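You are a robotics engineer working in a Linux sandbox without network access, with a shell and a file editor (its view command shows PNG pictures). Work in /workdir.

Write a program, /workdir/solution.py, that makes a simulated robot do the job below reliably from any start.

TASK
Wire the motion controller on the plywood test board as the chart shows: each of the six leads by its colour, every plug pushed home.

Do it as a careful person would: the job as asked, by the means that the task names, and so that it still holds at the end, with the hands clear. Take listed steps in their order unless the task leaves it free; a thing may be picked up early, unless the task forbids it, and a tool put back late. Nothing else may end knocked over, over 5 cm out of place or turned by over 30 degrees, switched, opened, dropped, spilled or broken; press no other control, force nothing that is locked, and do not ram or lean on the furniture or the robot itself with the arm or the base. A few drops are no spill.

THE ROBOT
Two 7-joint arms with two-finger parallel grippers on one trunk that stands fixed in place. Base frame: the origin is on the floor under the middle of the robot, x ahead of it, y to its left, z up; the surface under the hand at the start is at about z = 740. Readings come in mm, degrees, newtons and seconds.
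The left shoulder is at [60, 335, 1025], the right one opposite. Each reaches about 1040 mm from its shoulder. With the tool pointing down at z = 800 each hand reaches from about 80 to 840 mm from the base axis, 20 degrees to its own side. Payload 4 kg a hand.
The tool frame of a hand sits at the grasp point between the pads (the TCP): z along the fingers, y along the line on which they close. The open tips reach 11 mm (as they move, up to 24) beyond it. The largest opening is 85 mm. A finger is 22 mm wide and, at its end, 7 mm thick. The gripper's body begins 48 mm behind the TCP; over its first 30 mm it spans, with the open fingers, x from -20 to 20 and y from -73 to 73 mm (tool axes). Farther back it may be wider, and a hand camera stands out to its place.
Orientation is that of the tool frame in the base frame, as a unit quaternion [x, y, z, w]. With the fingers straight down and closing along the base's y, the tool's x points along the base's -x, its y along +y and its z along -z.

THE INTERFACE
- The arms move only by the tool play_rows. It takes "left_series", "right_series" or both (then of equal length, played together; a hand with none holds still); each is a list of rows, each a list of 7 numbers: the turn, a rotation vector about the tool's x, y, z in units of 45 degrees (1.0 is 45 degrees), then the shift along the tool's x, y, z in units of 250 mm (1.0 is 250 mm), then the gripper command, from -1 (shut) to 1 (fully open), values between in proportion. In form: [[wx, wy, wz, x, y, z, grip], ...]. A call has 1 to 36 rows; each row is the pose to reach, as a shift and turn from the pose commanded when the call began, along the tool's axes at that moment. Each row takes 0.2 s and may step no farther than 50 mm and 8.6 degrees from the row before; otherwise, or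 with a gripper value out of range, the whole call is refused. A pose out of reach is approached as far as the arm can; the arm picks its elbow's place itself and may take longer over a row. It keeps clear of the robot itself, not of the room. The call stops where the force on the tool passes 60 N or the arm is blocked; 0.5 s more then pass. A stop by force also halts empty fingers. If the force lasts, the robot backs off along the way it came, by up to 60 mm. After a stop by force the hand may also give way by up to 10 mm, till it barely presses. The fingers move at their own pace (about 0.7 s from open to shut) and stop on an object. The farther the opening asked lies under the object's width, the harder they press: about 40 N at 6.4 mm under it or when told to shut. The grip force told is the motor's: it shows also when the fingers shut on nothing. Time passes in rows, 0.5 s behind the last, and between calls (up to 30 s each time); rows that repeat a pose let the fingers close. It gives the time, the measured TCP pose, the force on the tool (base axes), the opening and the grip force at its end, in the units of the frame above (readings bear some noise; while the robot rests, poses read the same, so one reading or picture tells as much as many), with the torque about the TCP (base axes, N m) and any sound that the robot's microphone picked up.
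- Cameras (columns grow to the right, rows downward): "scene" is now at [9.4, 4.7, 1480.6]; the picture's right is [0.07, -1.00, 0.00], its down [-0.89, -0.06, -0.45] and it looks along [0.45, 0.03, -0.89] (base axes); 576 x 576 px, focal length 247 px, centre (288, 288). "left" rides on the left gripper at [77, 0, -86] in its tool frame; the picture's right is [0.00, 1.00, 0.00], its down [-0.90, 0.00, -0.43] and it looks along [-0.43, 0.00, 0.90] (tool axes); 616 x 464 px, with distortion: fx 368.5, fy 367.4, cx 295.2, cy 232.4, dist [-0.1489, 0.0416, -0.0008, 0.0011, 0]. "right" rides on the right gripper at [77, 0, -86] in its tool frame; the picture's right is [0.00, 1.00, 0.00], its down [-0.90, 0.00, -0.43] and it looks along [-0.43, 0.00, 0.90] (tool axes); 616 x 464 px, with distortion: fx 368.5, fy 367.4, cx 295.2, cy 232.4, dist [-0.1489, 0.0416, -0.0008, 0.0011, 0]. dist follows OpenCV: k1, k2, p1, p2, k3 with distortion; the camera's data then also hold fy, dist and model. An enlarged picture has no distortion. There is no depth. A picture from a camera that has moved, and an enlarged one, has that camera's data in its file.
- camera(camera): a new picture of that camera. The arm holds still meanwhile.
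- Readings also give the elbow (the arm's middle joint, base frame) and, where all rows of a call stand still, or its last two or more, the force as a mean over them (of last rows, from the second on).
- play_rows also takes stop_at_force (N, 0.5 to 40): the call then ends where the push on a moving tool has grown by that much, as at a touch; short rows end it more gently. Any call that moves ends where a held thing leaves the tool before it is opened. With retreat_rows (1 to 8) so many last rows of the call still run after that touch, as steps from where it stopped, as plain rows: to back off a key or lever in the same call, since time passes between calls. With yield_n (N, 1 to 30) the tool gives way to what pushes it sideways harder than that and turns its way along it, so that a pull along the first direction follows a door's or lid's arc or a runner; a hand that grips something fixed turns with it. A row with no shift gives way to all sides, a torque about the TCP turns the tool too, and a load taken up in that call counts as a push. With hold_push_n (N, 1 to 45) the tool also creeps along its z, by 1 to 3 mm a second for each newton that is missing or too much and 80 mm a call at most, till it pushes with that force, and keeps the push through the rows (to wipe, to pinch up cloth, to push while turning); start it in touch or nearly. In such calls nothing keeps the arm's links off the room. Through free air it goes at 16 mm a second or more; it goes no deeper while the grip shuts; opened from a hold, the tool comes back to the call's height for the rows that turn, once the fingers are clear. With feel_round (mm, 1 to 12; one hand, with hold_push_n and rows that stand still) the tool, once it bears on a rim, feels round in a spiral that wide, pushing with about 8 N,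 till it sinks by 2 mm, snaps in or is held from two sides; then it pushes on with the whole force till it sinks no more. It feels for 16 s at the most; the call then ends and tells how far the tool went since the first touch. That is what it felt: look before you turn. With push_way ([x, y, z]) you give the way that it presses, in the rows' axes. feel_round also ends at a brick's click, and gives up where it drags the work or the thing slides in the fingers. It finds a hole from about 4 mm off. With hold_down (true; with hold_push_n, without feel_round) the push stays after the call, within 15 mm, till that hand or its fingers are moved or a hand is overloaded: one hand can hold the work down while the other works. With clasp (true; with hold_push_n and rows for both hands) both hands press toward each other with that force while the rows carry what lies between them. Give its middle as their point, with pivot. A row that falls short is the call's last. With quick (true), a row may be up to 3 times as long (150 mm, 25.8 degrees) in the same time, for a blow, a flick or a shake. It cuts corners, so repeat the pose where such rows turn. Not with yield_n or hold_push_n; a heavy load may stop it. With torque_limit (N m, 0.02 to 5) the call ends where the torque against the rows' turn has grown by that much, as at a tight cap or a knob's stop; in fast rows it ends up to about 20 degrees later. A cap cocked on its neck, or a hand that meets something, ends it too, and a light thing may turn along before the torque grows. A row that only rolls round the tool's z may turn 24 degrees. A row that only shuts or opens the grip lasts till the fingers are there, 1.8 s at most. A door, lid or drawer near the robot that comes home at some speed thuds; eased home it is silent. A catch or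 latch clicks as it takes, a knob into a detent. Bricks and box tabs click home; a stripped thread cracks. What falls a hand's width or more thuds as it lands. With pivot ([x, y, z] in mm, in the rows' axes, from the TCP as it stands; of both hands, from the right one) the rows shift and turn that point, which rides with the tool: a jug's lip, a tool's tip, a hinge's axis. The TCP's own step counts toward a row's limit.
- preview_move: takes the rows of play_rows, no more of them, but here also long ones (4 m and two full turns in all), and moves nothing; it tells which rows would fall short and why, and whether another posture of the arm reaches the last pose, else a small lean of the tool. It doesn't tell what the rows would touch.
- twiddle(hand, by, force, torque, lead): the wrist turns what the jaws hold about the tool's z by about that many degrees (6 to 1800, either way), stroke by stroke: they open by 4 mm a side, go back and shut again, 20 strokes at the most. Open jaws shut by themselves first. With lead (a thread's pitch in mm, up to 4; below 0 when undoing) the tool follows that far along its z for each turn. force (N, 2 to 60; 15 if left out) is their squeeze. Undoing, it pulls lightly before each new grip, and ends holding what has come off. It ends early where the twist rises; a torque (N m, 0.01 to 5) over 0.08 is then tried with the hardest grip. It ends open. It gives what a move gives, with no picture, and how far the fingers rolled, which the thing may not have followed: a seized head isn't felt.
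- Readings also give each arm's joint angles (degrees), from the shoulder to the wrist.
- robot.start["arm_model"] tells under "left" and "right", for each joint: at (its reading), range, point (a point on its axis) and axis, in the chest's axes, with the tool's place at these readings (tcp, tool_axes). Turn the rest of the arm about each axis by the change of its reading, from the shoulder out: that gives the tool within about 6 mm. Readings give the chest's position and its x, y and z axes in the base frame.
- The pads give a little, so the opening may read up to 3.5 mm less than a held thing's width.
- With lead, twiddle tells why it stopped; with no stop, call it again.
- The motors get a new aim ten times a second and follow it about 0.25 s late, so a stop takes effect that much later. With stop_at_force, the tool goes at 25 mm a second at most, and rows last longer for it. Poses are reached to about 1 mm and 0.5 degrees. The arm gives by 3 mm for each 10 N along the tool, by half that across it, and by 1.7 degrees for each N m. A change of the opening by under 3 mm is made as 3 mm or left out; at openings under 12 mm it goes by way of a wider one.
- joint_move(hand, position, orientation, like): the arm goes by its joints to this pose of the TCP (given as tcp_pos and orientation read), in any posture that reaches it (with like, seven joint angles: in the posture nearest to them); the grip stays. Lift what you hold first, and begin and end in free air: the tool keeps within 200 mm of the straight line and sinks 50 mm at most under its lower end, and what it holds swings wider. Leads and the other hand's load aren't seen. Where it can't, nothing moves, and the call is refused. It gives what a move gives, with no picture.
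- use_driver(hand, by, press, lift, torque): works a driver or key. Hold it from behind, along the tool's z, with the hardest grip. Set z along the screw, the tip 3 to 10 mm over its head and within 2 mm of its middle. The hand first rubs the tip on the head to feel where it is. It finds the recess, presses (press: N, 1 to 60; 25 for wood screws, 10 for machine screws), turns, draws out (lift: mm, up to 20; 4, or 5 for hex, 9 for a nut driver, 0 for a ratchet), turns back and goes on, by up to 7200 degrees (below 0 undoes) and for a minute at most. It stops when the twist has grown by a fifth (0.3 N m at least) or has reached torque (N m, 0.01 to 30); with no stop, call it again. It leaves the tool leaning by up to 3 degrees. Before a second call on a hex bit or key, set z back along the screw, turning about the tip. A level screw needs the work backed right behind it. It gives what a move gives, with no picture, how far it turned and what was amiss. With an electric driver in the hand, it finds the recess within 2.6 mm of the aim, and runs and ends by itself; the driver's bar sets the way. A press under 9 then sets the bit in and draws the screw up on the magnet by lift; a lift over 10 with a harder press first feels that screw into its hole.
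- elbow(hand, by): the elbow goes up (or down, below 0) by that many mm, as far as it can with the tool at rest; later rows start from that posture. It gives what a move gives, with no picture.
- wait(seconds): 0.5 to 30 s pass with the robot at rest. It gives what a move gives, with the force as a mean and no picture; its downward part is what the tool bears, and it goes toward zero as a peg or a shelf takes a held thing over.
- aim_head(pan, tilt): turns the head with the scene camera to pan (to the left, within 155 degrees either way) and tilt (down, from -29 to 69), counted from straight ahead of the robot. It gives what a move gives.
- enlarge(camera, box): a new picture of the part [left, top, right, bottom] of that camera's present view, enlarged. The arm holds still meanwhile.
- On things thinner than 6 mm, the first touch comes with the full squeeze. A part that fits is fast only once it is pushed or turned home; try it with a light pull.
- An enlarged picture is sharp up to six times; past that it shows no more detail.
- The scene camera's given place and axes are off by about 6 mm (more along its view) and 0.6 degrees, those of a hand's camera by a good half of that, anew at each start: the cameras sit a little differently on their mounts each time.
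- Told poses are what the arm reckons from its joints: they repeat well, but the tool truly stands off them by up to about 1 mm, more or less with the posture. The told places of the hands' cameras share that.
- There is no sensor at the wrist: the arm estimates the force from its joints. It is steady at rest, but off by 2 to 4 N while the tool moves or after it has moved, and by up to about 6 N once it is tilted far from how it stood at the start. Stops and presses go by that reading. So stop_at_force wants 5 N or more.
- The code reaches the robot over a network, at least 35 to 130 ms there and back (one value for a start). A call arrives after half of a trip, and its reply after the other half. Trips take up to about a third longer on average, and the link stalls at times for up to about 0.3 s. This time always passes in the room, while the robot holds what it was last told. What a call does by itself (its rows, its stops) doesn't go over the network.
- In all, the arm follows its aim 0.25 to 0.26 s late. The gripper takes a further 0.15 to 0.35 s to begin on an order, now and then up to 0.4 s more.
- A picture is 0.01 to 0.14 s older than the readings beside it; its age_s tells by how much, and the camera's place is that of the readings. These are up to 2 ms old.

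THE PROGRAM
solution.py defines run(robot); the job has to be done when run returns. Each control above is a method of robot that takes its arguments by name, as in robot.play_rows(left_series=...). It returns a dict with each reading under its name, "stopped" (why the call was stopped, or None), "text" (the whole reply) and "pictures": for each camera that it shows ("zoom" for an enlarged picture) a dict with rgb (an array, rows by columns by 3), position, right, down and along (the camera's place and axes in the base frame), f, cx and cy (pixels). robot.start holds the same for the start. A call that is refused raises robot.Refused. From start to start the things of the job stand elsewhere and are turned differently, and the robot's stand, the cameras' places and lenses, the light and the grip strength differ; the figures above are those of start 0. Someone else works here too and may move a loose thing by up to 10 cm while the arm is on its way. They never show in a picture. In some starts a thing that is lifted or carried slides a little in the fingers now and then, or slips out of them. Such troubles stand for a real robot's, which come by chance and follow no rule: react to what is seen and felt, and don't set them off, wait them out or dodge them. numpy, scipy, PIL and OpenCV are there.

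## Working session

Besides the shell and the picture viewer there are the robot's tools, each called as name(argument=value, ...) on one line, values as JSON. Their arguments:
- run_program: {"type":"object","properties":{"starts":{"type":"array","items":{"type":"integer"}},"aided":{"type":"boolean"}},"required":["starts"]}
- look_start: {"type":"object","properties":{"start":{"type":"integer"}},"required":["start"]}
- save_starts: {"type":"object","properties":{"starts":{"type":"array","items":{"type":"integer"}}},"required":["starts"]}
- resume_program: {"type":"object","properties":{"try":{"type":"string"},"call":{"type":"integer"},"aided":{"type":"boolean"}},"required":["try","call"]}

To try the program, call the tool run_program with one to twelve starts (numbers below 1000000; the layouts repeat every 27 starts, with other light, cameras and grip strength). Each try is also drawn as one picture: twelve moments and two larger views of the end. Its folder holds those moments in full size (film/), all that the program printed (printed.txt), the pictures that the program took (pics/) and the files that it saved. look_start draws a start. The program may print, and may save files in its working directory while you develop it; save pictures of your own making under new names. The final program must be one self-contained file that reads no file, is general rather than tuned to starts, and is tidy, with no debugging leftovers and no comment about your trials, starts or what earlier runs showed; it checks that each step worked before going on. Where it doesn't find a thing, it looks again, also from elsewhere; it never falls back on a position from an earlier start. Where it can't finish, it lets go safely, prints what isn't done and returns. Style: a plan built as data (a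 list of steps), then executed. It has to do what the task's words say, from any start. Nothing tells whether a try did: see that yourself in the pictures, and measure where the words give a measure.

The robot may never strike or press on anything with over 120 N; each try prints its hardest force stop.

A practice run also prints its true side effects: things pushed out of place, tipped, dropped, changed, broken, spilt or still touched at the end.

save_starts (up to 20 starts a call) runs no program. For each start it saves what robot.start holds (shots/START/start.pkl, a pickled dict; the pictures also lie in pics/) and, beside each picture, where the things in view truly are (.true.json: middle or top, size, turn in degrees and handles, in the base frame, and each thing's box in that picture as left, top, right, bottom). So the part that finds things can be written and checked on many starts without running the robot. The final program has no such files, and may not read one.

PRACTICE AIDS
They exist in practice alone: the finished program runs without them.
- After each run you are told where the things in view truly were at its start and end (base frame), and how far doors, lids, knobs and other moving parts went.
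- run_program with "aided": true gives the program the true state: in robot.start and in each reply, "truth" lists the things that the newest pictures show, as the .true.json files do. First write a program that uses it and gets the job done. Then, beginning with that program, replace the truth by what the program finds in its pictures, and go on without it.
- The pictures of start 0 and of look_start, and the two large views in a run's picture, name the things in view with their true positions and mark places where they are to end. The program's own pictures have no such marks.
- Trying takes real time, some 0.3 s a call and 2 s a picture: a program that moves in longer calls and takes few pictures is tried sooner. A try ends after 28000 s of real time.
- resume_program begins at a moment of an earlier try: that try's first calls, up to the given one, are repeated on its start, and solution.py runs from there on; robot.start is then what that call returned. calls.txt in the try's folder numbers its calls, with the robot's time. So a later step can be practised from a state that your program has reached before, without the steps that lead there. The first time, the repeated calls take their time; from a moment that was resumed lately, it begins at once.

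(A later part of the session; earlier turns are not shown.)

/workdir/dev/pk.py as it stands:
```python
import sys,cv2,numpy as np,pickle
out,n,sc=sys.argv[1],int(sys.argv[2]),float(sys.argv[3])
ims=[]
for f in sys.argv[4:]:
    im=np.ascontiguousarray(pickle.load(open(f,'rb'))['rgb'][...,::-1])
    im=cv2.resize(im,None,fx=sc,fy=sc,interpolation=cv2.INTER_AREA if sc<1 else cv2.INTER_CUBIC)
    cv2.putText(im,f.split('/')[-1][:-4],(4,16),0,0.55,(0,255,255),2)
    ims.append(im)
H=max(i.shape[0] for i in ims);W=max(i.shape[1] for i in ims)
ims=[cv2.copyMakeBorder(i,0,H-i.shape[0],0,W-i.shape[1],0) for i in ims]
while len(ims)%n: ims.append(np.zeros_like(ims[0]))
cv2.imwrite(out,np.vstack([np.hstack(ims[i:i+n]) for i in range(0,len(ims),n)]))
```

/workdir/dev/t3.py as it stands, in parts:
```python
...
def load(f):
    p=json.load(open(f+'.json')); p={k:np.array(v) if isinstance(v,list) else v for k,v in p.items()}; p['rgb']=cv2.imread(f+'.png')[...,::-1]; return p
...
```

```bash
mkdir -p /workdir/src; cd /workdir; cat > src/a_base.py <<'EOF'
"""Wire the motion controller on the test board as its chart shows.

A lead is lifted by one plug so that the other hangs straight down.  Each hand
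then takes one hanging plug in a grasp fit for pushing, and both plugs are
steered into their sockets by the hand cameras and pushed until they snap home.
Lengths are in mm, angles in degrees, forces in newtons.
"""
import math
from collections import namedtuple

import cv2
import numpy as np
from scipy.spatial.transform import Rotation

AHEAD, LEFT, UP = np.eye(3)


class Setback(Exception):
    """A step did not have the effect that it should have."""


# ---------------------------------------------------------------- geometry

def unit(v):
    return np.asarray(v, float) / np.linalg.norm(v)


def level(v):
    """The horizontal direction of a vector."""
    return unit([v[0], v[1], 0.0])


def turn(vector):
    """The rotation matrix of a rotation vector in degrees."""
    return Rotation.from_rotvec(vector, degrees=True).as_matrix()


def turn_vector(matrix):
    return Rotation.from_matrix(matrix).as_rotvec(degrees=True)


def leaning(side, angle=0.0):
    """Tool axes with the camera on the given side and the wrist leant toward it."""
    side, a = level(side), math.radians(angle)
    x = side * math.cos(a) - UP * math.sin(a)
    z = -side * math.sin(a) - UP * math.cos(a)
    return np.column_stack([x, np.cross(z, x), z])


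def tilt_and_yaw(axes):
    """Split tool axes into a yaw about the vertical and the tilt that follows it."""
    hinge = np.cross(-UP, axes[:, 2])
    size = np.linalg.norm(hinge)
    tilt = hinge / max(size, 1e-9) * math.degrees(math.atan2(size, -axes[2, 2]))
    x = turn(-tilt) @ axes[:, 0]
    return tilt, math.degrees(math.atan2(x[1], x[0]))


def from_tilt_and_yaw(tilt, yaw):
    return turn(tilt) @ turn(UP * yaw) @ leaning(AHEAD)


EOF
cat > src/b_motion.py <<'EOF'
# ---------------------------------------------------------------- the arms

WRIST_BACK = 310.0          # from the TCP back to the wrist joint
WRIST_REACH = 715.0         # usable distance from the shoulder to the wrist
OPEN, SHUT = 85.0, 0.0
ROWS_PER_CALL = 36
DEGREES_PER_ROW = 8.0


class Chain:
    """The joint model of one arm."""

    def __init__(self, start, hand):
        model = start['arm_model'][hand]
        chest = np.array(start['chest axes'], float).T
        origin = np.array(start['chest position'], float)
        self.at = np.array(model['at'], float)
        self.low, self.high = np.array(model['range'], float).T
        self.points = np.array(model['point']) @ chest.T + origin
        self.axes = np.array([unit(a) for a in model['axis']]) @ chest.T
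        self.tcp = chest @ model['tcp'] + origin
        self.tool = Rotation.from_matrix(chest @ np.array(model['tool_axes']).T).as_matrix()
        self.shoulder = self.points[1]

    def forward(self, angles):
        """The TCP, the tool axes, and the joints' points and axes."""
        spin, shift, points, axes = np.eye(3), np.zeros(3), [], []
        for own, point, axis in zip(turn(self.axes * (angles - self.at)[:, None]), self.points, self.axes):
            points.append(spin @ point + shift)
            axes.append(spin @ axis)
            shift = shift + spin @ (point - own @ point)
            spin = spin @ own
        return spin @ self.tcp + shift, spin @ self.tool, np.array(points), np.array(axes)

    def inverse(self, place, axes, angles):
        """The posture nearest to the given one that has this pose, or None."""
        for _ in range(40):
            tcp, tool, points, hinges = self.forward(angles)
            error = np.r_[(place - tcp) / 200, np.radians(turn_vector(axes @ tool.T))]
            if np.linalg.norm(error) < 2e-3:
                return angles if np.all((self.low < angles) & (angles < self.high)) else None
            jacobian = np.vstack([np.cross(hinges, tcp - points).T / 200, hinges.T])
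            step = np.degrees(jacobian.T @ np.linalg.solve(jacobian @ jacobian.T + 2e-3 * np.eye(6), error))
            angles = angles + step * min(1.0, 20 / np.abs(step).max())
        return None

    def elbow_up(self, place, axes):
        """The posture for this pose with the elbow on top and no joint flipped, or None."""
        to_wrist = place - WRIST_BACK * axes[:, 2] - self.shoulder
        bearing = math.degrees(math.atan2(to_wrist[1], to_wrist[0])) * np.sign(self.axes[0, 2])
        found = [self.inverse(place, axes, np.array([bearing, 30, 0, 85, 0, 65, roll], float))
                 for roll in (-120, 0, 120)]
        found = [q for q in found if q is not None and q[5] > 0]
        return max(found, key=lambda q: self.forward(q)[2][3, 2]) if found else None

    def strain(self, poses, angles):
        """How awkward it is to follow the poses from this posture; infinite if it cannot be done."""
        side, cost = np.sign(self.shoulder[1]), 0.0
        for place, axes in poses:
            following = self.inverse(place, axes, angles)
            if following is None:
                return math.inf
            points = self.forward(following)[2]
            room = np.minimum(following - self.low, self.high - following)
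            elbow_out = side * points[3, 1] - max(side * self.shoulder[1], side * points[5, 1])
            cost += (1 + (np.abs(following - angles).max() / 10) ** 2 + np.maximum(0, 12 - room).sum()
                     + max(0.0, elbow_out - 40) + 10 * (following[5] < 5))
            angles = following
        return cost


class Arm:
    """One arm, with the pose that it was last told to have."""

    def __init__(self, cell, hand):
        self.cell, self.hand = cell, hand
        self.chain = Chain(cell.robot.start, hand)
        self.outward = LEFT * np.sign(self.chain.shoulder[1])
        self.opening = min(self.width, OPEN)
        self.camera_shift = np.zeros(3)
        self.held = None
        self.take_measured_pose()

    def reading(self, name):
        return np.array(self.cell.readings[f'{self.hand}_{name}'], float)

    @property
    def width(self):
        return float(self.reading('grip_width'))

    @property
    def measured(self):
        return self.reading('tcp_pos'), Rotation.from_quat(self.reading('orientation')).as_matrix()

    def take_measured_pose(self):
        self.place, self.axes = self.measured

    def within_reach(self, place, axes):
        """The axes, leant toward the shoulder as far as it takes to reach the place."""
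        hinge = np.cross(level(place - self.chain.shoulder), UP)
        for angle in range(0, 80, 2):
            leant = turn(hinge * angle) @ axes
            if np.linalg.norm(place - WRIST_BACK * leant[:, 2] - self.chain.shoulder) <= WRIST_REACH:
                return leant
        raise Setback(f'the {self.hand} hand cannot reach {np.round(place)}')

    def routes(self, place, axes, step, rows=1):
        """Straight ways to a pose: yawing either way round, leant throughout or upright in between."""
        (tilt0, yaw0), (tilt1, yaw1) = tilt_and_yaw(self.axes), tilt_and_yaw(axes)
        short = (yaw1 - yaw0 + 180) % 360 - 180
        for yaw in (short, short - math.copysign(360, short)):
            first, last = np.r_[tilt0, yaw0], np.r_[tilt1, yaw0 + yaw]
            for corners in ([first, last], [first, first * [0, 0, 0, 1], last * [0, 0, 0, 1], last]):
                corners = np.array(corners)
                marks = np.r_[0, np.cumsum(np.linalg.norm(np.diff(corners, axis=0), axis=1) + 1e-6)]
                count = math.ceil(max(rows, marks[-1] / DEGREES_PER_ROW, np.linalg.norm(place - self.place) / step))
                shares = np.arange(1, count + 1) / count
                angles = np.column_stack([np.interp(shares * marks[-1], marks, c) for c in corners.T])
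                yield [(self.place + (place - self.place) * s, from_tilt_and_yaw(a[:3], a[3]))
                       for s, a in zip(shares, angles)]

    def route(self, place, axes, step, rows=1):
        """The easiest straight way to a pose, or None if the joints allow none."""
        angles, best, least = self.reading('joint angles'), None, math.inf
        for poses in self.routes(place, axes, step, rows):
            cost = self.chain.strain(poses, angles)
            if cost < least:
                best, least = poses, cost
            if least < 3 * len(poses):
                break
        return best

    def rows(self, poses):
        return [[*(turn_vector(self.axes.T @ axes) / 45).tolist(), *(self.axes.T @ (place - self.place) / 250).tolist(),
                 2 * self.opening / OPEN - 1] for place, axes in poses]

    def move(self, place=None, axes=None, step=40.0, **options):
        place = self.place if place is None else place
        return self.cell.move({self: (place, self.axes if axes is None else axes)}, step, **options)

    def grip(self, opening):
        self.opening = opening
        return self.cell.play({self: [(self.place, self.axes)] * 2})

    def swing_to(self, place, axes):
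        """Go to a pose by the joints, ending with the elbow on top."""
        posture = self.chain.elbow_up(place, axes)
        if posture is None:
            raise Setback(f'the {self.hand} arm has no posture for {np.round(place)}')
        self.cell.call('joint_move', hand=self.hand, position=place.tolist(),
                       orientation=Rotation.from_matrix(axes).as_quat().tolist(), like=posture.tolist())
        self.take_measured_pose()

    def look(self, at=None, field=None):
        """A picture from this hand, or an enlarged one that shows `field` mm around a point."""
        return self.cell.look(self.hand, at, field, self.measured[1] @ self.camera_shift)


class Cell:
    """The robot: its two arms, its cameras and its latest readings."""

    def __init__(self, robot):
        self.robot, self.readings = robot, robot.start
        self.left, self.right = self.arms = Arm(self, 'left'), Arm(self, 'right')
        self.table_colour = {}

    def other(self, arm):
        return self.right if arm is self.left else self.left

    def call(self, tool, **arguments):
        try:
            self.readings = getattr(self.robot, tool)(**arguments)
        except self.robot.Refused as refusal:
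            raise Setback(f'{tool} was refused: {refusal}') from None
        return self.readings

    def play(self, series, **options):
        """Play equally long lists of poses, one for each arm that moves, till they end or are stopped."""
        length = len(next(iter(series.values())))
        size = math.ceil(length / math.ceil(length / ROWS_PER_CALL))
        for first in range(0, length, size):
            part = {arm: poses[first:first + size] for arm, poses in series.items()}
            reply = self.call('play_rows', **{f'{arm.hand}_series': arm.rows(p) for arm, p in part.items()}, **options)
            for arm, poses in part.items():
                arm.place, arm.axes = poses[-1]
                place, axes = arm.measured
                if (reply['stopped'] or np.linalg.norm(place - arm.place) > 3
                        or np.linalg.norm(turn_vector(axes @ arm.axes.T)) > 2):
                    arm.take_measured_pose()
            if reply['stopped']:
                break
        return reply

    def move(self, goals, step=40.0, **options):
        """Move one arm or both in straight lines; only a stop that was asked for is in order."""
        series = {arm: arm.route(*goal, step) for arm, goal in goals.items()}
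        if all(series.values()):
            rows = max(map(len, series.values()))
            series = {arm: poses if len(poses) == rows else arm.route(*goals[arm], step, rows)
                      for arm, poses in series.items()}
        if not all(series.values()):
            raise Setback('the joints allow no straight way')
        reply = self.play(series, **options)
        if reply['stopped'] and 'stop_at_force' not in options:
            raise Setback(reply['stopped'])
        return reply

    def look(self, camera, at=None, field=None, shift=np.zeros(3)):
        if at is None:
            return Picture(self.robot.camera(camera=camera)['pictures'][camera], shift, self.table_colour.get(camera))
        view = self.view(camera, shift)
        size = np.array(view.size, float)
        half = size / 2 * np.clip(field * view.scale(at) / size[1], 1 / 6, 1)
        middle = np.clip(view.project(at), half, size - half)
        reply = self.robot.enlarge(camera=camera, box=np.r_[middle - half, middle + half].tolist())
        return Picture(reply['pictures']['zoom'], shift, self.table_colour.get(camera))

    def view(self, camera, shift):
        """Where a camera now is, reckoned from its first picture without taking another."""
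        if camera == 'scene':
            return self.overview
        start, (place, axes) = self.robot.start, getattr(self, camera).measured
        moved = axes @ Rotation.from_quat(start[camera + '_orientation']).as_matrix().T
        data = dict(start['pictures'][camera])
        data['position'] = place + moved @ (np.array(data['position']) - start[camera + '_tcp_pos'])
        data.update({name: moved @ data[name] for name in ('right', 'down', 'along')})
        return Picture(data, shift)


EOF
cat > src/c_picture.py <<'EOF'
# ---------------------------------------------------------------- pictures

class Picture:
    """A camera's picture together with the camera's place."""

    def __init__(self, data, shift=np.zeros(3), table_colour=None):
        self.rgb = np.asarray(data['rgb'], np.float32)
        self.size = self.rgb.shape[1::-1]
        self.place = np.array(data['position'], float) + shift
        self.axes = np.column_stack([data['right'], data['down'], data['along']]).astype(float)
        self.focal = np.array([data['f'], data.get('fy', data['f'])], float)
        self.centre = np.array([data['cx'], data['cy']], float)
        self.lens = np.array(data.get('dist', np.zeros(5)), float)
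        self.table_colour = table_colour

    def scale(self, points):
        """Pixels per mm at the depth of the points."""
        return self.focal[0] / np.maximum((points - self.place) @ self.axes[:, 2], 1.0)

    def project(self, points):
        seen = (points - self.place) @ self.axes
        flat = seen[..., :2] / np.maximum(seen[..., 2:], 1.0)
        r2 = np.minimum((flat ** 2).sum(-1, keepdims=True), 2.0)
        return flat * (1 + self.lens[0] * r2 + self.lens[1] * r2 ** 2) * self.focal + self.centre

    def ray(self, pixel):
        """The direction in which a pixel looks, of length 1 along the camera's axis."""
        bent = flat = (np.asarray(pixel, float) - self.centre) / self.focal
        for _ in range(8):
            flat = bent / (1 + self.lens[0] * (flat @ flat) + self.lens[1] * (flat @ flat) ** 2)
        return self.axes @ np.r_[flat, 1.0]


EOF
cat > dev/e9.py <<'EOF'
import pickle, time
np.set_printoptions(precision=1, suppress=True, linewidth=200)
def keep(name, pic, arm=None):
    d = dict(pic.__dict__); d['rgb'] = d['rgb'].astype('u1')
    if arm: d['tool'] = arm.measured; d['width'] = arm.width
    pickle.dump(d, open(name + '.pkl', 'wb'))
def st(tag, a):
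    print(tag, a.hand, 't', a.cell.readings['time_s'], a.measured[0], a.reading('joint angles'), a.reading('elbow'), [l for l in a.cell.readings['text'].split('\n') if not l.startswith(('left', 'right', 'chest', 'head', 'time'))])
def run(robot):
    c = Cell(robot); L, R = c.arms
    truth = robot.start['truth']; truth = truth['things'] if isinstance(truth, dict) else truth
    parks = {L: np.array([480, 340, 1060.]), R: np.array([480, -290, 1060.])}
    for a in c.arms:
        st('start', a); a.swing_to(parks[a], leaning(LEFT)); st('park', a)
    c.call('aim_head', pan=4, tilt=52)
    c.overview = c.look('scene'); keep('scene', c.overview)
    pic = c.overview
    X, Y = np.meshgrid(np.arange(300, 900, 2.), np.arange(-400, 500, 2.), indexing='ij')
    uv = pic.project(np.dstack([X, Y, X * 0 + 782])).astype('f4'); o = cv2.remap(pic.rgb, uv[..., 0], uv[..., 1], 1); Lg = np.log(o + 3)
    r = Lg - np.median(Lg[(X < 480) & (Y > -200) & (Y < 300)], 0); ch = np.dstack([r[..., 0] - r[..., 1], r[..., 2] - r[..., 1]])
    teal = np.exp(-((ch - [-0.16, -0.22]) ** 2).sum(2) / (2 * .1 ** 2)); wood = np.exp(-((ch - [0.32, -0.43]) ** 2).sum(2) / (2 * .15 ** 2))
    k = np.zeros((81, 181), 'f4'); k[25:56, 30:151] = 1; k /= k.sum()
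    k2 = np.zeros((81, 181), 'f4'); k2[57:66, 15:166] = 1; k2[20:56, 12:26] = 1; k2[20:56, 155:169] = 1; k2 /= k2.sum()
    sc = cv2.filter2D(teal.astype('f4'), -1, k) + cv2.filter2D(wood.astype('f4'), -1, k2)
    i, j = np.unravel_index(sc.argmax(), sc.shape); B = np.array([X[i, j] + 18, Y[i, j], 782]); print('board', B)
    for n, off in dict(sl=(20, 260, -40), sr=(20, -260, -40), sm=(30, 0, 0)).items():
        keep(n, c.look('scene', B + off, 520))
    for a, side in ((R, -AHEAD), (L, LEFT)):
        S = B * [1, 1, 0] + [-150, 0, 830]
        a.move(S + a.outward * 20, leaning(LEFT)); st('cal', a)
        keep(a.hand + '_wide85', a.look(), a)
        a.grip(50); keep(a.hand + '_f50', a.look(a.measured[0] + a.axes[:, 2] * 15, 60), a)
        a.grip(30); keep(a.hand + '_f30', a.look(a.measured[0] + a.axes[:, 2] * 18, 45), a)
        a.grip(85)
        a.move(S + UP * 100, leaning(side, 35))
        if a is R:
            a.move(B + [-70, 0, 130]); st('survey', a); keep('right_s0', a.look(), a)
            for n, p in dict(X=(0, 105, 0), LIMIT=(0, -21, 0), POWER=(0, -105, 0)).items():
                a.move(B + p + [-8, 0, 65]); st(n, a); keep('right_' + n, a.look(B + p, 45), a)
            a.move(B + [-150, -100, 180], leaning(side))
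        else:
            a.move(B + [60, 90, 180]); st('survey', a); keep('left_s0', a.look(), a)
            a.move(B + [60, 30, 150], leaning([-1, 1, 0], 35)); st('survey', a); keep('left_s1', a.look(), a)
            for n, p in dict(PLATE=(104, -148, -8), SENSOR=(108, -92, -2), SUPPLY=(104, -32, 6), YM=(110, 30, 30), ZM=(110, 146, 30)).items():
                s = LEFT if p[2] > 20 else unit([-.5, .87, 0])
                a.move(B + p + [0, 0, 120], leaning(s, 35))
                a.move(B + p + [0, 0, 70] + 8 * s); st(n, a); keep('left_' + n, a.look(B + p, 45), a)
            a.move(a.place + UP * 100)
        a.move(parks[a], leaning(LEFT)); st('park', a)
    for col in ('white', 'red', 'blue', 'green', 'black', 'yellow'):
        ts = [t for t in truth if t['name'] == col + ' plug']; ld = [t for t in truth if t['name'] == col + ' lead']
        if not ld: continue
        P = np.array(min((t['centre'] for t in ts), key=lambda p: p[0]) if ts else ld[0]['corners'][0], float)
        a = L if P[1] > B[1] else R
        nose = level(np.mean([t['centre'] for t in ts], 0) - ld[0]['centre']) if ts else -a.outward
        p = P * [1, 1, 0] + [0, 0, 850]
        try:
            a.move(p + UP * 60, a.within_reach(p + UP * 60, leaning(nose))); a.move(p, a.within_reach(p, leaning(nose))); st(col, a)
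            keep('pick_' + col, a.look(), a); a.move(p + UP * 60, a.within_reach(p + UP * 60, leaning(nose)))
        except Setback as e: print(col, e)
EOF
cat src/a_base.py src/b_motion.py src/c_picture.py dev/e9.py > solution.py
python3 - <<'EOF'
import pickle,sys
sys.path.insert(0,'/workdir')
from solution import *
s=pickle.load(open('/workdir/shots/12/start.pkl','rb'))
for h,p in (('left',[480,340,1060.]),('right',[480,-290,1060.]),('right',[480,100,860.]),('left',[480,-100,860.])):
    K=Chain(s,h); q=K.elbow_up(np.array(p),leaning(LEFT)); print(q,K.forward(q)[2][3],K.axes[0])
EOF
```

```text
[ -7.3  15.7  -7.8  85.6   2.1  78.8 -90.6] [ 171.6  350.  1430. ] [ 0.  0. -1.]
[11.4 15.5  8.3 85.7 -2.3 79.  87. ] [ 172.2 -312.7 1430. ] [0. 0. 1.]
[41.  49.3 -9.7 66.1  8.1 65.3 39.3] [ 303.8 -125.5 1300.2] [0. 0. 1.]
[  47.4   48.7    4.    66.4   -3.3   65.  -133.5] [ 277.8  100.9 1302.4] [ 0.  0. -1.]
```

run_program(starts=[3,12,19,22], aided=true)

```text
start 3: the program ran to its end; ended at 113 s after 78 calls; force stops 0; side effects: none; picture: runs/011_start3/film.png
truly, at the start (base frame, mm): red lead middle [605.0, -400.0, 743.0]; red plug middle [590.0, -296.0, 747.0], turned -89.0 degrees; red plug middle [630.0, -298.0, 747.0], turned -82.0 degrees; green lead middle [732.0, 343.0, 743.0]; green plug middle [694.0, 245.0, 747.0], turned -95.0 degrees; green plug middle [734.0, 238.0, 747.0], turned -92.0 degrees; blue lead middle [473.0, -288.0, 743.0]; blue plug middle [419.0, -197.0, 747.0], turned -67.0 degrees; blue plug middle [457.0, -184.0, 747.0], turned -60.0 degrees; yellow lead middle [521.0, 253.0, 743.0]; yellow plug middle [453.0, 173.0, 746.0], turned -115.0 degrees; yellow plug middle [487.0, 153.0, 746.0], turned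 -106.0 degrees; white lead middle [720.0, -396.0, 743.0]; white plug middle [678.0, -300.0, 746.0], turned -76.0 degrees; white plug middle [717.0, -291.0, 746.0], turned -61.0 degrees; black lead middle [614.0, 297.0, 743.0]
truly, at the end (base frame, mm): red lead middle [605.0, -400.0, 743.0]; red plug middle [590.0, -296.0, 747.0], turned -89.0 degrees; green lead middle [732.0, 343.0, 743.0]; blue lead middle [473.0, -288.0, 743.0]; blue plug middle [419.0, -197.0, 747.0], turned -67.0 degrees; blue plug middle [457.0, -184.0, 747.0], turned -60.0 degrees; yellow lead middle [521.0, 253.0, 743.0]; yellow plug middle [453.0, 173.0, 746.0], turned -115.0 degrees; yellow plug middle [487.0, 153.0, 746.0], turned -106.0 degrees; white plug middle [678.0, -300.0, 746.0], turned -76.0 degrees; white plug middle [717.0, -291.0, 746.0], turned -61.0 degrees; black lead middle [614.0, 297.0, 743.0]; black plug middle [594.0, 196.0, 746.0], turned -81.0 degrees; black plug middle [634.0, 196.0, 746.0], turned -63.0 degrees; wiring chart middle [848.0, -28.0, 873.0], turned -90.0 degrees
1.2   94.9  -24.1   77.7 -152. ] [ 191. -203. 1404.] []
park right t 25.2 [ 479.7 -290.  1059.8] [11.9 15.5  9.1 85.8 -2.6 78.9 87.3] [ 172. -312. 1430.] []
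board [582. -30. 782.]
cal right t 29.4 [431.3 -50.4 829.3] [ 37.9  36.    1.6 100.1  -1.3  44.1  54.3] [ 258.1 -182.  1365.2] []
survey right t 38.7 [512.3 -30.2 910.9] [ 51.5  27.7   5.7 110.   53.6  27.8  87.6] [ 186.  -180.1 1397.1] []
X right t 40.2 [574.5  74.4 845.9] [52.2 45.7  3.5 88.3 49.1 32.2 90.3] [ 249.   -94.9 1318.1] []
LIMIT right t 41.7 [573.4 -51.2 846.4] [ 49.1  37.9  14.1 107.9  61.2  14.8  82.8] [ 233.9 -137.1 1356.1] []
POWER right t 43.1 [ 574.7 -135.9  846.9] [ 53.8  37.2  34.  117.5  70.8  -2.7  77.4] [ 217. -127. 1358.] []
park right t 48.9 [ 480.7 -290.1 1060.8] [ -4.5  16.2 -13.1  85.1   3.5  78.9  81.3] [ 175.1 -345.  1429. ] []
cal left t 52.4 [434.7  -9.3 831.4] [  35.5   40.5  -10.5   91.1    8.9   49.2 -139.6] [ 285.1  176.  1344.8] []
survey left t 61.7 [641.   59.3 961.9] [  -6.9   48.8  -34.7   65.7   -9.4   61.  -101.5] [ 371.   373.9 1305.2] []
survey left t 63.8 [641.6   0.4 932.9] [  16.2   36.   -12.3   90.2  -12.9   21.4 -148.6] [ 298.  266. 1366.] []
PLATE left t 66.5 [ 681.6 -171.2  844.5] [  27.2   59.3  -13.6   59.6   -8.9   30.6 -144.9] [ 384.   170.1 1241. ] []
SENSOR left t 68.8 [ 685.5 -115.5  849.9] [  21.    55.8  -16.    67.1  -10.9   28.1 -138.4] [ 386.   211.2 1263. ] []
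SUPPLY left t 71.0 [681.1 -55.1 858.2] [  12.8   52.3  -20.7   75.   -10.4   26.  -133.6] [ 385.1  262.  1283.8] []
YM left t 73.7 [691.1   7.5 881.5] [   0.5   61.5  -33.3   53.8   -5.8   58.8 -102.6] [ 428.1  332.9 1228.9] []
ZM left t 77.6 [690.6 124.3 881.9] [-11.8  59.8 -35.7  59.   -5.   61.7 -94.6] [ 413.   410.  1240.1] []
park left t 83.3 [ 477.2  338.8 1058.8] [-21.6  17.  -27.4  86.    7.8  78.6 -96.4] [ 170.1  379.9 1427.8] []
white right t 87.2 [ 678.2 -300.4  851. ] [ -3.   52.5 -12.6  61.5  10.9  66.9  93.3] [ 392.1 -353.  1282. ] []
red right t 92.0 [ 590.4 -296.6  850.4] [-1.7 41.4 -8.9 84.4  7.3 54.7 78.1] [ 336.9 -344.  1341.2] []
blue right t 95.8 [ 419.5 -197.4  849.5] [  7.7  27.5 -17.1 114.   12.5  40.4  77.2] [ 252.  -309.8 1399. ] []
green left t 104.3 [694.  246.6 850.1] [-11.6  66.  -58.1  53.6  51.6  81.7  67.8] [ 433.1  415.2 1201. ] []
black left t 108.3 [634.7 216.5 849.4] [-13.1  59.9 -56.5  69.7  48.6  74.3  48.7] [ 409.9  420.1 1240. ] []
yellow left t 112.2 [453.5 172.6 849.5] [-17.9  49.9 -66.7 105.5  52.3  62.6  50.2] [ 359.9  436.  1299.9] []

start 12: the program ran to its end; ended at 102 s after 78 calls; force stops 0; side effects: none; picture: runs/011_start12/film.png
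truly, at the start (base frame, mm): red lead middle [628.0, -246.0, 743.0]; red plug middle [648.0, -143.0, 747.0], turned -108.0 degrees; red plug middle [685.0, -158.0, 747.0], turned -101.0 degrees; green lead middle [767.0, 497.0, 743.0]; green plug middle [736.0, 397.0, 747.0], turned -91.0 degrees; green plug middle [775.0, 393.0, 747.0], turned -88.0 degrees; blue lead middle [499.0, -161.0, 743.0]; blue plug middle [457.0, -65.0, 747.0], turned -74.0 degrees; blue plug middle [496.0, -56.0, 747.0], turned -67.0 degrees; yellow lead middle [600.0, 466.0, 743.0]; yellow plug middle [563.0, 368.0, 746.0], turned -96.0 degrees; yellow plug middle [602.0, 361.0, 746.0], turned -86.0 degrees; white lead middle [778.0, -209.0, 743.0]; white plug middle [772.0, -104.0, 746.0], turned -97.0 degrees; white plug middle [812.0, -110.0, 746.0], turned -81.0 degrees; black lead middle [704.0, 508.0, 743.0]
truly, at the end (base frame, mm): red lead middle [628.0, -246.0, 743.0]; red plug middle [648.0, -143.0, 747.0], turned -108.0 degrees; red plug middle [685.0, -158.0, 747.0], turned -101.0 degrees; green lead middle [767.0, 497.0, 743.0]; green plug middle [736.0, 397.0, 747.0], turned -91.0 degrees; green plug middle [775.0, 393.0, 747.0], turned -88.0 degrees; blue lead middle [499.0, -161.0, 743.0]; blue plug middle [457.0, -65.0, 747.0], turned -74.0 degrees; blue plug middle [496.0, -56.0, 747.0], turned -67.0 degrees; yellow lead middle [600.0, 466.0, 743.0]; yellow plug middle [563.0, 368.0, 746.0], turned -96.0 degrees; yellow plug middle [602.0, 361.0, 746.0], turned -86.0 degrees; white lead middle [778.0, -209.0, 743.0]; white plug middle [772.0, -104.0, 746.0], turned -97.0 degrees; black lead middle [704.0, 508.0, 743.0]; black plug middle [658.0, 416.0, 746.0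], turned -97.0 degrees
0. ] []
start right t 11.7 [ 451.4  -87.7 1094.8] [ 16.   22.3 -24.8  71.8   9.1  87.8 140.6] [ 213.2 -293.  1415. ] []
park right t 15.2 [ 479.6 -290.3 1060.2] [ 9.  15.3  5.1 85.8 -1.4 78.7 86.2] [ 171.  -318.2 1429.9] []
board [624. 126. 782.]
cal right t 19.6 [474.4 106.5 830. ] [47.  50.9  1.2 67.7 -0.9 61.6 44.3] [ 287.   -94.9 1290. ] []
survey right t 28.8 [555.3 125.7 911.3] [55.3 43.5  0.6 77.8 40.6 45.2 98.8] [ 229.1  -95.  1330.2] []
X right t 30.4 [616.8 230.8 846.2] [ 55.1  65.1  -2.3  43.8  37.5  56.1 106.7] [ 283.1  -20.  1202.1] []
LIMIT right t 31.9 [615.8 104.4 846.3] [49.6 50.8  1.6 76.4 43.6 36.6 98.9] [ 275.   -84.9 1291.1] []
POWER right t 33.1 [616.6  20.5 846.2] [46.6 44.7  6.5 90.8 47.1 25.6 97. ] [ 268.1 -118.  1323. ] []
park right t 37.7 [ 479.8 -289.6 1059.4] [ 4.3 15.8 -1.1 85.4  0.1 79.  84.5] [ 174.  -327.1 1430. ] []
cal left t 39.9 [473.9 145.1 830.1] [  17.9   35.3   -8.9  102.3    7.5   43.  -120.8] [ 292.   261.  1369.2] []
survey left t 50.0 [683.6 214.5 962.6] [-16.8  52.9 -28.4  54.1 -13.2  76.1 -87.8] [ 378.   431.8 1281.1] []
survey left t 54.4 [683.9 154.3 932.7] [  -5.    36.8  -16.9   89.8  -24.1   28.2 -122.4] [ 309.   357.  1362.9] []
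PLATE left t 57.8 [723.7 -16.1 846.1] [  10.6   55.7  -16.3   68.4  -19.3   31.7 -122.2] [ 402.1  272.1 1263. ] []
SENSOR left t 60.5 [727.5  38.9 850.7] [   4.3   54.2  -17.9   71.3  -20.9   32.9 -116.1] [ 399.9  310.1 1272.9] []
SUPPLY left t 62.5 [724.7  99.1 859.6] [  -3.2   52.3  -20.7   74.7  -20.7   34.3 -111.1] [ 391.   354.  1284.1] []
YM left t 67.0 [734.3 163.1 883.2] [ -7.   63.2 -18.9  43.8 -19.   73.8 -86.1] [ 430.9  380.9 1215.8] []
ZM left t 69.2 [735.2 278.3 883.4] [-15.6  65.5 -17.7  38.1 -18.9  82.4 -79. ] [ 427.   438.1 1201. ] []
park left t 74.0 [ 481.4  338.9 1058.9] [ -9.3  16.  -10.4  85.6   2.7  78.5 -91. ] [ 172.   353.8 1430.1] []
white right t 77.5 [ 772.7 -104.8  849.5] [17.7 65.3  1.3 33.2 -1.5 71.4 64.9] [ 426.  -219.1 1201. ] []
red right t 81.1 [ 648.4 -143.5  849.4] [19.2 51.7  3.9 62.  -3.4 66.6 52.6] [ 374. -227. 1285.] []
blue right t 84.8 [457.3 -65.2 849.6] [29.9 35.7 -5.5 96.   4.  48.9 65.4] [ 274.9 -213.  1366.9] []
green left t 93.0 [737.  395.2 849.9] [-16.5  66.9 -41.6  38.4  37.8  82.9  88.2] [ 427.9  445.8 1194. ] []
black left t 96.7 [737.6 572.3 849.6] [-27.8  70.4 -41.   29.   38.9  83.1  99.5] [ 406.1  519.9 1170.1] []
yellow left t 101.0 [564.2 365.9 850.3] [-30.4  47.1 -46.1  89.6  37.8  59.5  73.8] [ 319.1  490.9 1314.8] []

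start 19: the program ran to its end; ended at 106 s after 78 calls; force stops 0; side effects: none; picture: runs/011_start19/film.png
truly, at the start (base frame, mm): red lead middle [612.0, -386.0, 743.0]; red plug middle [579.0, -287.0, 747.0], turned -65.0 degrees; red plug middle [618.0, -281.0, 747.0], turned -85.0 degrees; green lead middle [746.0, 356.0, 743.0]; green plug middle [695.0, 266.0, 747.0], turned -103.0 degrees; green plug middle [733.0, 253.0, 747.0], turned -100.0 degrees; blue lead middle [465.0, -356.0, 743.0]; blue plug middle [416.0, -263.0, 747.0], turned -70.0 degrees; blue plug middle [455.0, -251.0, 747.0], turned -63.0 degrees; yellow lead middle [485.0, 296.0, 743.0]; yellow plug middle [498.0, 191.0, 746.0], turned -68.0 degrees; yellow plug middle [536.0, 203.0, 746.0], turned -58.0 degrees; white lead middle [677.0, -404.0, 743.0]; white plug middle [676.0, -299.0, 746.0], turned -97.0 degrees; white plug middle [713.0, -306.0, 746.0], turned -92.0 degrees; black lead middle [598.0, 362.0, 743.0]
truly, at the end (base frame, mm): red lead middle [612.0, -386.0, 743.0]; red plug middle [579.0, -287.0, 747.0], turned -65.0 degrees; red plug middle [618.0, -281.0, 747.0], turned -85.0 degrees; green plug middle [695.0, 266.0, 747.0], turned -103.0 degrees; blue lead middle [465.0, -356.0, 743.0]; blue plug middle [416.0, -263.0, 747.0], turned -70.0 degrees; blue plug middle [455.0, -251.0, 747.0], turned -63.0 degrees; yellow lead middle [485.0, 296.0, 743.0]; yellow plug middle [498.0, 191.0, 746.0], turned -68.0 degrees; yellow plug middle [536.0, 203.0, 746.0], turned -58.0 degrees; white lead middle [677.0, -404.0, 743.0]; white plug middle [676.0, -299.0, 746.0], turned -97.0 degrees; white plug middle [713.0, -306.0, 746.0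], turned -92.0 degrees; black lead middle [598.0, 362.0, 743.0]; black plug middle [603.0, 259.0, 746.0], turned -68.0 degrees; black plug middle [641.0, 268.0, 746.0], turned -50.0 degrees
  82.4  27.9  77.5 148.9] [ 268.1 -434.1 1375.9] []
park right t 16.3 [ 479.9 -289.4 1060.2] [10.9 15.4  7.5 85.8 -2.  78.8 86.6] [ 171.8 -314.  1430.1] []
board [576. -28. 782.]
cal right t 20.8 [424.8 -48.4 829.4] [ 38.4  35.6   1.5 100.8  -1.4  43.8  54.1] [ 256. -182. 1367.] []
survey right t 30.4 [504.5 -28.6 911.7] [ 52.4  27.2   5.8 110.7  53.8  28.1  87. ] [ 182.  -180.9 1398.9] []
X right t 32.0 [566.   76.8 846.2] [53.  45.3  3.5 89.2 49.6 32.2 89.3] [ 244.   -94.1 1321.1] []
LIMIT right t 33.5 [566.  -49.2 846.3] [ 50.1  37.5  14.4 108.8  62.   14.8  81.6] [ 229.9 -136.  1356.9] []
POWER right t 35.0 [ 566.5 -133.8  847. ] [ 55.8  37.1  35.9 118.6  71.8  -3.5  75.9] [ 209.9 -121.1 1358. ] []
park right t 40.9 [ 480.1 -290.6 1060.4] [ -4.7  16.4 -13.3  85.    3.6  79.1  81.2] [ 176.  -345.1 1429.1] []
cal left t 44.4 [427.5  -7.6 830.6] [  36.1   39.8  -10.1   92.6    8.6   48.3 -139.8] [ 280.1  176.  1349. ] []
survey left t 53.5 [637.5  64.3 962. ] [  -8.    48.6  -36.    66.6   -8.3   60.9 -102.1] [ 369.   379.9 1306. ] []
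survey left t 55.6 [638.4   3.9 932.5] [  16.6   35.5  -11.5   91.   -13.4   21.3 -148.5] [ 294.9  265.9 1367.9] []
PLATE left t 58.3 [ 674.2 -169.9  843.4] [  27.5   58.7  -13.1   60.7   -9.7   30.7 -144.2] [ 381.   169.1 1245. ] []
SENSOR left t 60.5 [ 678.3 -114.4  849.3] [  20.4   55.5  -17.3   67.9   -9.2   28.5 -139.5] [ 385.9  215.  1264. ] []
SUPPLY left t 62.7 [674.7 -53.7 857.8] [  12.2   52.1  -21.8   75.6   -8.6   26.6 -134.8] [ 383.8  266.  1284.9] []
YM left t 65.4 [684.8   9.  881. ] [   0.5   61.   -33.2   54.7   -5.7   59.  -103. ] [ 426.   332.9 1232.1] []
ZM left t 69.4 [685.2 125.6 882. ] [-12.1  59.7 -36.4  59.4  -4.1  62.3 -95.1] [ 412.   411.8 1240. ] []
park left t 75.0 [ 480.6  339.4 1060.9] [-21.5  17.8 -28.   84.7   8.5  79.7 -96.8] [ 174.9  382.  1426. ] []
white right t 78.0 [ 675.2 -298.9  849.2] [-1.1 52.2 -8.5 61.9  7.1 66.7 73.6] [ 392.2 -342.  1284. ] []
red right t 82.2 [ 579.4 -286.9  849.9] [ -2.6  40.7 -12.   86.5   9.6  53.8  85.4] [ 333.  -348.  1344.1] []
blue right t 86.1 [ 415.6 -263.   850.2] [ -2.1  25.4 -16.7 117.8  11.4  38.7  84.4] [ 239.  -341.8 1406.1] []
green left t 95.5 [694.5 265.  850.3] [-13.4  66.2 -59.   53.7  52.4  82.2  77.8] [ 430.1  427.  1198.8] []
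black left t 98.9 [636.9 287.7 851.2] [-20.8  59.9 -58.1  71.   49.7  74.9  54.7] [ 395.   466.1 1241. ] []
yellow left t 104.3 [497.7 191.  850.8] [-15.4  46.8 -55.6  98.6  44.4  59.6  16.2] [ 350.   418.2 1316.9] []

start 22: the program ran to its end; ended at 99 s after 78 calls; force stops 0; side effects: none; picture: runs/011_start22/film.png
truly, at the start (base frame, mm): red lead middle [656.0, -203.0, 744.0]; red plug middle [644.0, -101.0, 747.0], turned -20.0 degrees; red plug middle [675.0, -99.0, 747.0], turned -2.0 degrees; green lead middle [699.0, 470.0, 745.0]; green plug middle [730.0, 371.0, 747.0], turned -159.0 degrees; green plug middle [765.0, 389.0, 747.0], turned -115.0 degrees; blue lead middle [483.0, -124.0, 743.0]; blue plug middle [478.0, -19.0, 747.0], turned -95.0 degrees; blue plug middle [518.0, -25.0, 747.0], turned -88.0 degrees; yellow lead middle [550.0, 379.0, 743.0]; yellow plug middle [471.0, 310.0, 746.0], turned -124.0 degrees; yellow plug middle [502.0, 285.0, 746.0], turned -114.0 degrees; white lead middle [709.0, -212.0, 744.0]; white plug middle [752.0, -113.0, 746.0], turned -124.0 degrees; white plug middle [766.0, -131.0, 746.0], turned 174.0 degrees; black lead middle [702.0, 494.0, 754.0]
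truly, at the end (base frame, mm): red lead middle [656.0, -203.0, 744.0]; red plug middle [644.0, -101.0, 747.0], turned -20.0 degrees; red plug middle [675.0, -99.0, 747.0], turned -2.0 degrees; green lead middle [699.0, 470.0, 745.0]; blue lead middle [483.0, -124.0, 743.0]; blue plug middle [478.0, -19.0, 747.0], turned -95.0 degrees; blue plug middle [518.0, -25.0, 747.0], turned -88.0 degrees; yellow lead middle [550.0, 379.0, 743.0]; yellow plug middle [471.0, 310.0, 746.0], turned -124.0 degrees; yellow plug middle [502.0, 285.0, 746.0], turned -114.0 degrees; white lead middle [709.0, -212.0, 744.0]; white plug middle [752.0, -113.0, 746.0], turned -124.0 degrees; white plug middle [766.0, -131.0, 746.0], turned 174.0 degrees; black lead middle [702.0, 494.0, 754.0]; black plug middle [650.0, 407.0, 746.0], turned -33.0 degrees; black plug middle [679.0, 396.0, 746.0], turned -17.0 degrees
30.1] []
start right t 12.9 [ 518.2 -162.5 1011. ] [ -3.5  31.3 -39.7  78.2  19.9  77.5 143.6] [ 274.1 -350.1 1386. ] []
park right t 16.5 [ 480.3 -290.3 1059.9] [10.3 15.6  6.8 85.5 -1.8 79.1 86.5] [ 173.  -314.9 1430. ] []
board [628. 118. 782.]
cal right t 21.2 [476.7  98.4 829.2] [47.  50.4  2.6 68.9 -2.2 61.  45.7] [ 284.9  -96.1 1293. ] []
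survey right t 30.8 [556.5 119.2 911.4] [54.7 42.7  0.5 79.8 41.8 43.5 98.2] [ 229.  -100.1 1334.2] []
X right t 32.3 [618.1 223.5 846.4] [ 54.5  63.9  -2.5  46.7  38.6  54.3 105.9] [ 284.   -25.  1209.9] []
LIMIT right t 33.8 [618.3  97.1 846.8] [49.6 50.1  2.9 78.  43.2 34.7 99.5] [ 273.8  -87.1 1293.9] []
POWER right t 35.8 [619.   14.6 846.8] [45.9 44.3  6.5 91.6 48.1 24.7 96.9] [ 269.2 -122.1 1325. ] []
park right t 40.5 [ 479.1 -289.5 1060.5] [ 4.  15.4 -1.7 85.7  0.4 78.6 84.4] [ 171.9 -328.1 1430. ] []
cal left t 42.8 [479.2 138.  829.9] [  19.1   36.    -8.2  100.7    7.2   43.8 -120.9] [ 294.8  254.1 1366.1] []
survey left t 52.3 [688.6 209.7 961.9] [-15.7  53.6 -27.9  52.4 -12.9  76.7 -88.6] [ 383.1  427.  1277. ] []
survey left t 56.0 [688.7 148.6 932.7] [  -3.7   37.2  -16.3   88.7  -23.3   28.4 -124. ] [ 311.9  352.1 1361. ] []
PLATE left t 58.7 [729.2 -22.8 844.2] [  11.6   56.7  -15.6   66.2  -18.7   32.7 -123.7] [ 404.9  264.8 1256.8] []
SENSOR left t 60.8 [733.   33.8 850.9] [   5.3   54.8  -17.2   69.5  -20.4   33.8 -117.7] [ 401.8  304.1 1269.2] []
SUPPLY left t 63.0 [729.1  93.7 858. ] [  -2.2   53.   -20.2   73.2  -20.    34.9 -112.8] [ 394.1  349.  1280.2] []
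YM left t 65.7 [739.4 157.1 882.6] [ -7.7  65.2 -24.4  41.  -13.7  74.5 -89.3] [ 436.8  387.1 1203.9] []
ZM left t 68.0 [738.6 272.6 882.9] [-16.9  67.1 -25.9  36.7 -11.3  82.1 -82.7] [ 428.1  448.  1191.1] []
park left t 71.5 [ 479.5  340.2 1060. ] [-15.5  16.3 -19.1  85.6   5.6  78.7 -94.3] [ 170.9  366.8 1429. ] []
white right t 75.6 [ 751.3 -111.9  849.8] [18.6 65.1  4.8 33.  -4.5 76.2 45.1] [ 423.9 -213.  1201.9] []
red right t 79.1 [ 643.8 -100.7  850. ] [21.5 53.1  0.3 59.  -0.1 68.  66.8] [ 375.  -212.1 1278. ] []
blue right t 82.9 [477.  -19.3 849.5] [37.1 39.7  0.7 87.3 -0.4 52.9 45.8] [ 278.1 -171.9 1348. ] []
green left t 89.5 [730.6 371.6 851. ] [-15.9  65.6 -42.8  42.5  38.7  81.2  49.5] [ 425.   441.1 1203. ] []
black left t 93.2 [730.9 563.6 850.5] [-27.7  71.1 -45.   28.4  42.4  86.   97.9] [ 408.  521. 1166.] []
yellow left t 98.0 [471.3 309.9 849.5] [-34.8  43.9 -59.3 108.2  46.3  55.9  81.7] [ 292.1  501.  1331.9] []
```

```bash
cd /workdir; for s in 3 12; do cat runs/011_start$s/printed.txt | cut -c1-220; done
```

```text
start left t 0.0 [ 526.7  133.  1015.4] [  1.5  33.3 -38.   73.5  20.1  79.8 141.6] [ 288.  331. 1379.] []
park left t 12.4 [ 480.4  339.8 1059.7] [ -6.1  15.7  -6.2  85.5   1.8  79.  -89.9] [ 171.8  346.9 1429.9] []
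start right t 12.4 [ 465.7 -340.  1025.6] [  47.1   24.8   71.2   94.9  -24.1   77.7 -152. ] [ 191. -203. 1404.] []
park right t 25.2 [ 479.7 -290.  1059.8] [11.9 15.5  9.1 85.8 -2.6 78.9 87.3] [ 172. -312. 1430.] []
board [582. -30. 782.]
cal right t 29.4 [431.3 -50.4 829.3] [ 37.9  36.    1.6 100.1  -1.3  44.1  54.3] [ 258.1 -182.  1365.2] []
survey right t 38.7 [512.3 -30.2 910.9] [ 51.5  27.7   5.7 110.   53.6  27.8  87.6] [ 186.  -180.1 1397.1] []
X right t 40.2 [574.5  74.4 845.9] [52.2 45.7  3.5 88.3 49.1 32.2 90.3] [ 249.   -94.9 1318.1] []
LIMIT right t 41.7 [573.4 -51.2 846.4] [ 49.1  37.9  14.1 107.9  61.2  14.8  82.8] [ 233.9 -137.1 1356.1] []
POWER right t 43.1 [ 574.7 -135.9  846.9] [ 53.8  37.2  34.  117.5  70.8  -2.7  77.4] [ 217. -127. 1358.] []
park right t 48.9 [ 480.7 -290.1 1060.8] [ -4.5  16.2 -13.1  85.1   3.5  78.9  81.3] [ 175.1 -345.  1429. ] []
cal left t 52.4 [434.7  -9.3 831.4] [  35.5   40.5  -10.5   91.1    8.9   49.2 -139.6] [ 285.1  176.  1344.8] []
survey left t 61.7 [641.   59.3 961.9] [  -6.9   48.8  -34.7   65.7   -9.4   61.  -101.5] [ 371.   373.9 1305.2] []
survey left t 63.8 [641.6   0.4 932.9] [  16.2   36.   -12.3   90.2  -12.9   21.4 -148.6] [ 298.  266. 1366.] []
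PLATE left t 66.5 [ 681.6 -171.2  844.5] [  27.2   59.3  -13.6   59.6   -8.9   30.6 -144.9] [ 384.   170.1 1241. ] []
SENSOR left t 68.8 [ 685.5 -115.5  849.9] [  21.    55.8  -16.    67.1  -10.9   28.1 -138.4] [ 386.   211.2 1263. ] []
SUPPLY left t 71.0 [681.1 -55.1 858.2] [  12.8   52.3  -20.7   75.   -10.4   26.  -133.6] [ 385.1  262.  1283.8] []
YM left t 73.7 [691.1   7.5 881.5] [   0.5   61.5  -33.3   53.8   -5.8   58.8 -102.6] [ 428.1  332.9 1228.9] []
ZM left t 77.6 [690.6 124.3 881.9] [-11.8  59.8 -35.7  59.   -5.   61.7 -94.6] [ 413.   410.  1240.1] []
park left t 83.3 [ 477.2  338.8 1058.8] [-21.6  17.  -27.4  86.    7.8  78.6 -96.4] [ 170.1  379.9 1427.8] []
white right t 87.2 [ 678.2 -300.4  851. ] [ -3.   52.5 -12.6  61.5  10.9  66.9  93.3] [ 392.1 -353.  1282. ] []
red right t 92.0 [ 590.4 -296.6  850.4] [-1.7 41.4 -8.9 84.4  7.3 54.7 78.1] [ 336.9 -344.  1341.2] []
blue right t 95.8 [ 419.5 -197.4  849.5] [  7.7  27.5 -17.1 114.   12.5  40.4  77.2] [ 252.  -309.8 1399. ] []
green left t 104.3 [694.  246.6 850.1] [-11.6  66.  -58.1  53.6  51.6  81.7  67.8] [ 433.1  415.2 1201. ] []
black left t 108.3 [634.7 216.5 849.4] [-13.1  59.9 -56.5  69.7  48.6  74.3  48.7] [ 409.9  420.1 1240. ] []
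yellow left t 112.2 [453.5 172.6 849.5] [-17.9  49.9 -66.7 105.5  52.3  62.6  50.2] [ 359.9  436.  1299.9] []
start left t 0.0 [ 461.9  287.2 1100.1] [136.  -45.9  74.5  83.9  45.9 105.2 127.5] [ 281.   529.  1321.9] []
park left t 11.7 [ 480.1  340.2 1060.1] [ -5.2  15.7  -5.1  85.5   1.5  79.  -90.1] [ 171.9  345.9 1430. ] []
start right t 11.7 [ 451.4  -87.7 1094.8] [ 16.   22.3 -24.8  71.8   9.1  87.8 140.6] [ 213.2 -293.  1415. ] []
park right t 15.2 [ 479.6 -290.3 1060.2] [ 9.  15.3  5.1 85.8 -1.4 78.7 86.2] [ 171.  -318.2 1429.9] []
board [624. 126. 782.]
cal right t 19.6 [474.4 106.5 830. ] [47.  50.9  1.2 67.7 -0.9 61.6 44.3] [ 287.   -94.9 1290. ] []
survey right t 28.8 [555.3 125.7 911.3] [55.3 43.5  0.6 77.8 40.6 45.2 98.8] [ 229.1  -95.  1330.2] []
X right t 30.4 [616.8 230.8 846.2] [ 55.1  65.1  -2.3  43.8  37.5  56.1 106.7] [ 283.1  -20.  1202.1] []
LIMIT right t 31.9 [615.8 104.4 846.3] [49.6 50.8  1.6 76.4 43.6 36.6 98.9] [ 275.   -84.9 1291.1] []
POWER right t 33.1 [616.6  20.5 846.2] [46.6 44.7  6.5 90.8 47.1 25.6 97. ] [ 268.1 -118.  1323. ] []
park right t 37.7 [ 479.8 -289.6 1059.4] [ 4.3 15.8 -1.1 85.4  0.1 79.  84.5] [ 174.  -327.1 1430. ] []
cal left t 39.9 [473.9 145.1 830.1] [  17.9   35.3   -8.9  102.3    7.5   43.  -120.8] [ 292.   261.  1369.2] []
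survey left t 50.0 [683.6 214.5 962.6] [-16.8  52.9 -28.4  54.1 -13.2  76.1 -87.8] [ 378.   431.8 1281.1] []
survey left t 54.4 [683.9 154.3 932.7] [  -5.    36.8  -16.9   89.8  -24.1   28.2 -122.4] [ 309.   357.  1362.9] []
PLATE left t 57.8 [723.7 -16.1 846.1] [  10.6   55.7  -16.3   68.4  -19.3   31.7 -122.2] [ 402.1  272.1 1263. ] []
SENSOR left t 60.5 [727.5  38.9 850.7] [   4.3   54.2  -17.9   71.3  -20.9   32.9 -116.1] [ 399.9  310.1 1272.9] []
SUPPLY left t 62.5 [724.7  99.1 859.6] [  -3.2   52.3  -20.7   74.7  -20.7   34.3 -111.1] [ 391.   354.  1284.1] []
YM left t 67.0 [734.3 163.1 883.2] [ -7.   63.2 -18.9  43.8 -19.   73.8 -86.1] [ 430.9  380.9 1215.8] []
ZM left t 69.2 [735.2 278.3 883.4] [-15.6  65.5 -17.7  38.1 -18.9  82.4 -79. ] [ 427.   438.1 1201. ] []
park left t 74.0 [ 481.4  338.9 1058.9] [ -9.3  16.  -10.4  85.6   2.7  78.5 -91. ] [ 172.   353.8 1430.1] []
white right t 77.5 [ 772.7 -104.8  849.5] [17.7 65.3  1.3 33.2 -1.5 71.4 64.9] [ 426.  -219.1 1201. ] []
red right t 81.1 [ 648.4 -143.5  849.4] [19.2 51.7  3.9 62.  -3.4 66.6 52.6] [ 374. -227. 1285.] []
blue right t 84.8 [457.3 -65.2 849.6] [29.9 35.7 -5.5 96.   4.  48.9 65.4] [ 274.9 -213.  1366.9] []
green left t 93.0 [737.  395.2 849.9] [-16.5  66.9 -41.6  38.4  37.8  82.9  88.2] [ 427.9  445.8 1194. ] []
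black left t 96.7 [737.6 572.3 849.6] [-27.8  70.4 -41.   29.   38.9  83.1  99.5] [ 406.1  519.9 1170.1] []
yellow left t 101.0 [564.2 365.9 850.3] [-30.4  47.1 -46.1  89.6  37.8  59.5  73.8] [ 319.1  490.9 1314.8] []
```

```bash
cd /workdir; python3 dev/pk.py out/a.png 4 0.7 runs/011_start22/{scene,sl,sr,sm}.pkl runs/011_start3/{scene,sl,sr,sm}.pkl; python3 dev/pk.py out/b.png 4 0.7 runs/011_start22/{right_wide85,right_f50,right_f30,right_s0,right_X,right_LIMIT,right_POWER,left_s0,left_s1,left_PLATE,left_SENSOR,left_SUPPLY,left_YM,left_ZM,pick_white,pick_green}.pkl
```

```text
(no output)
```

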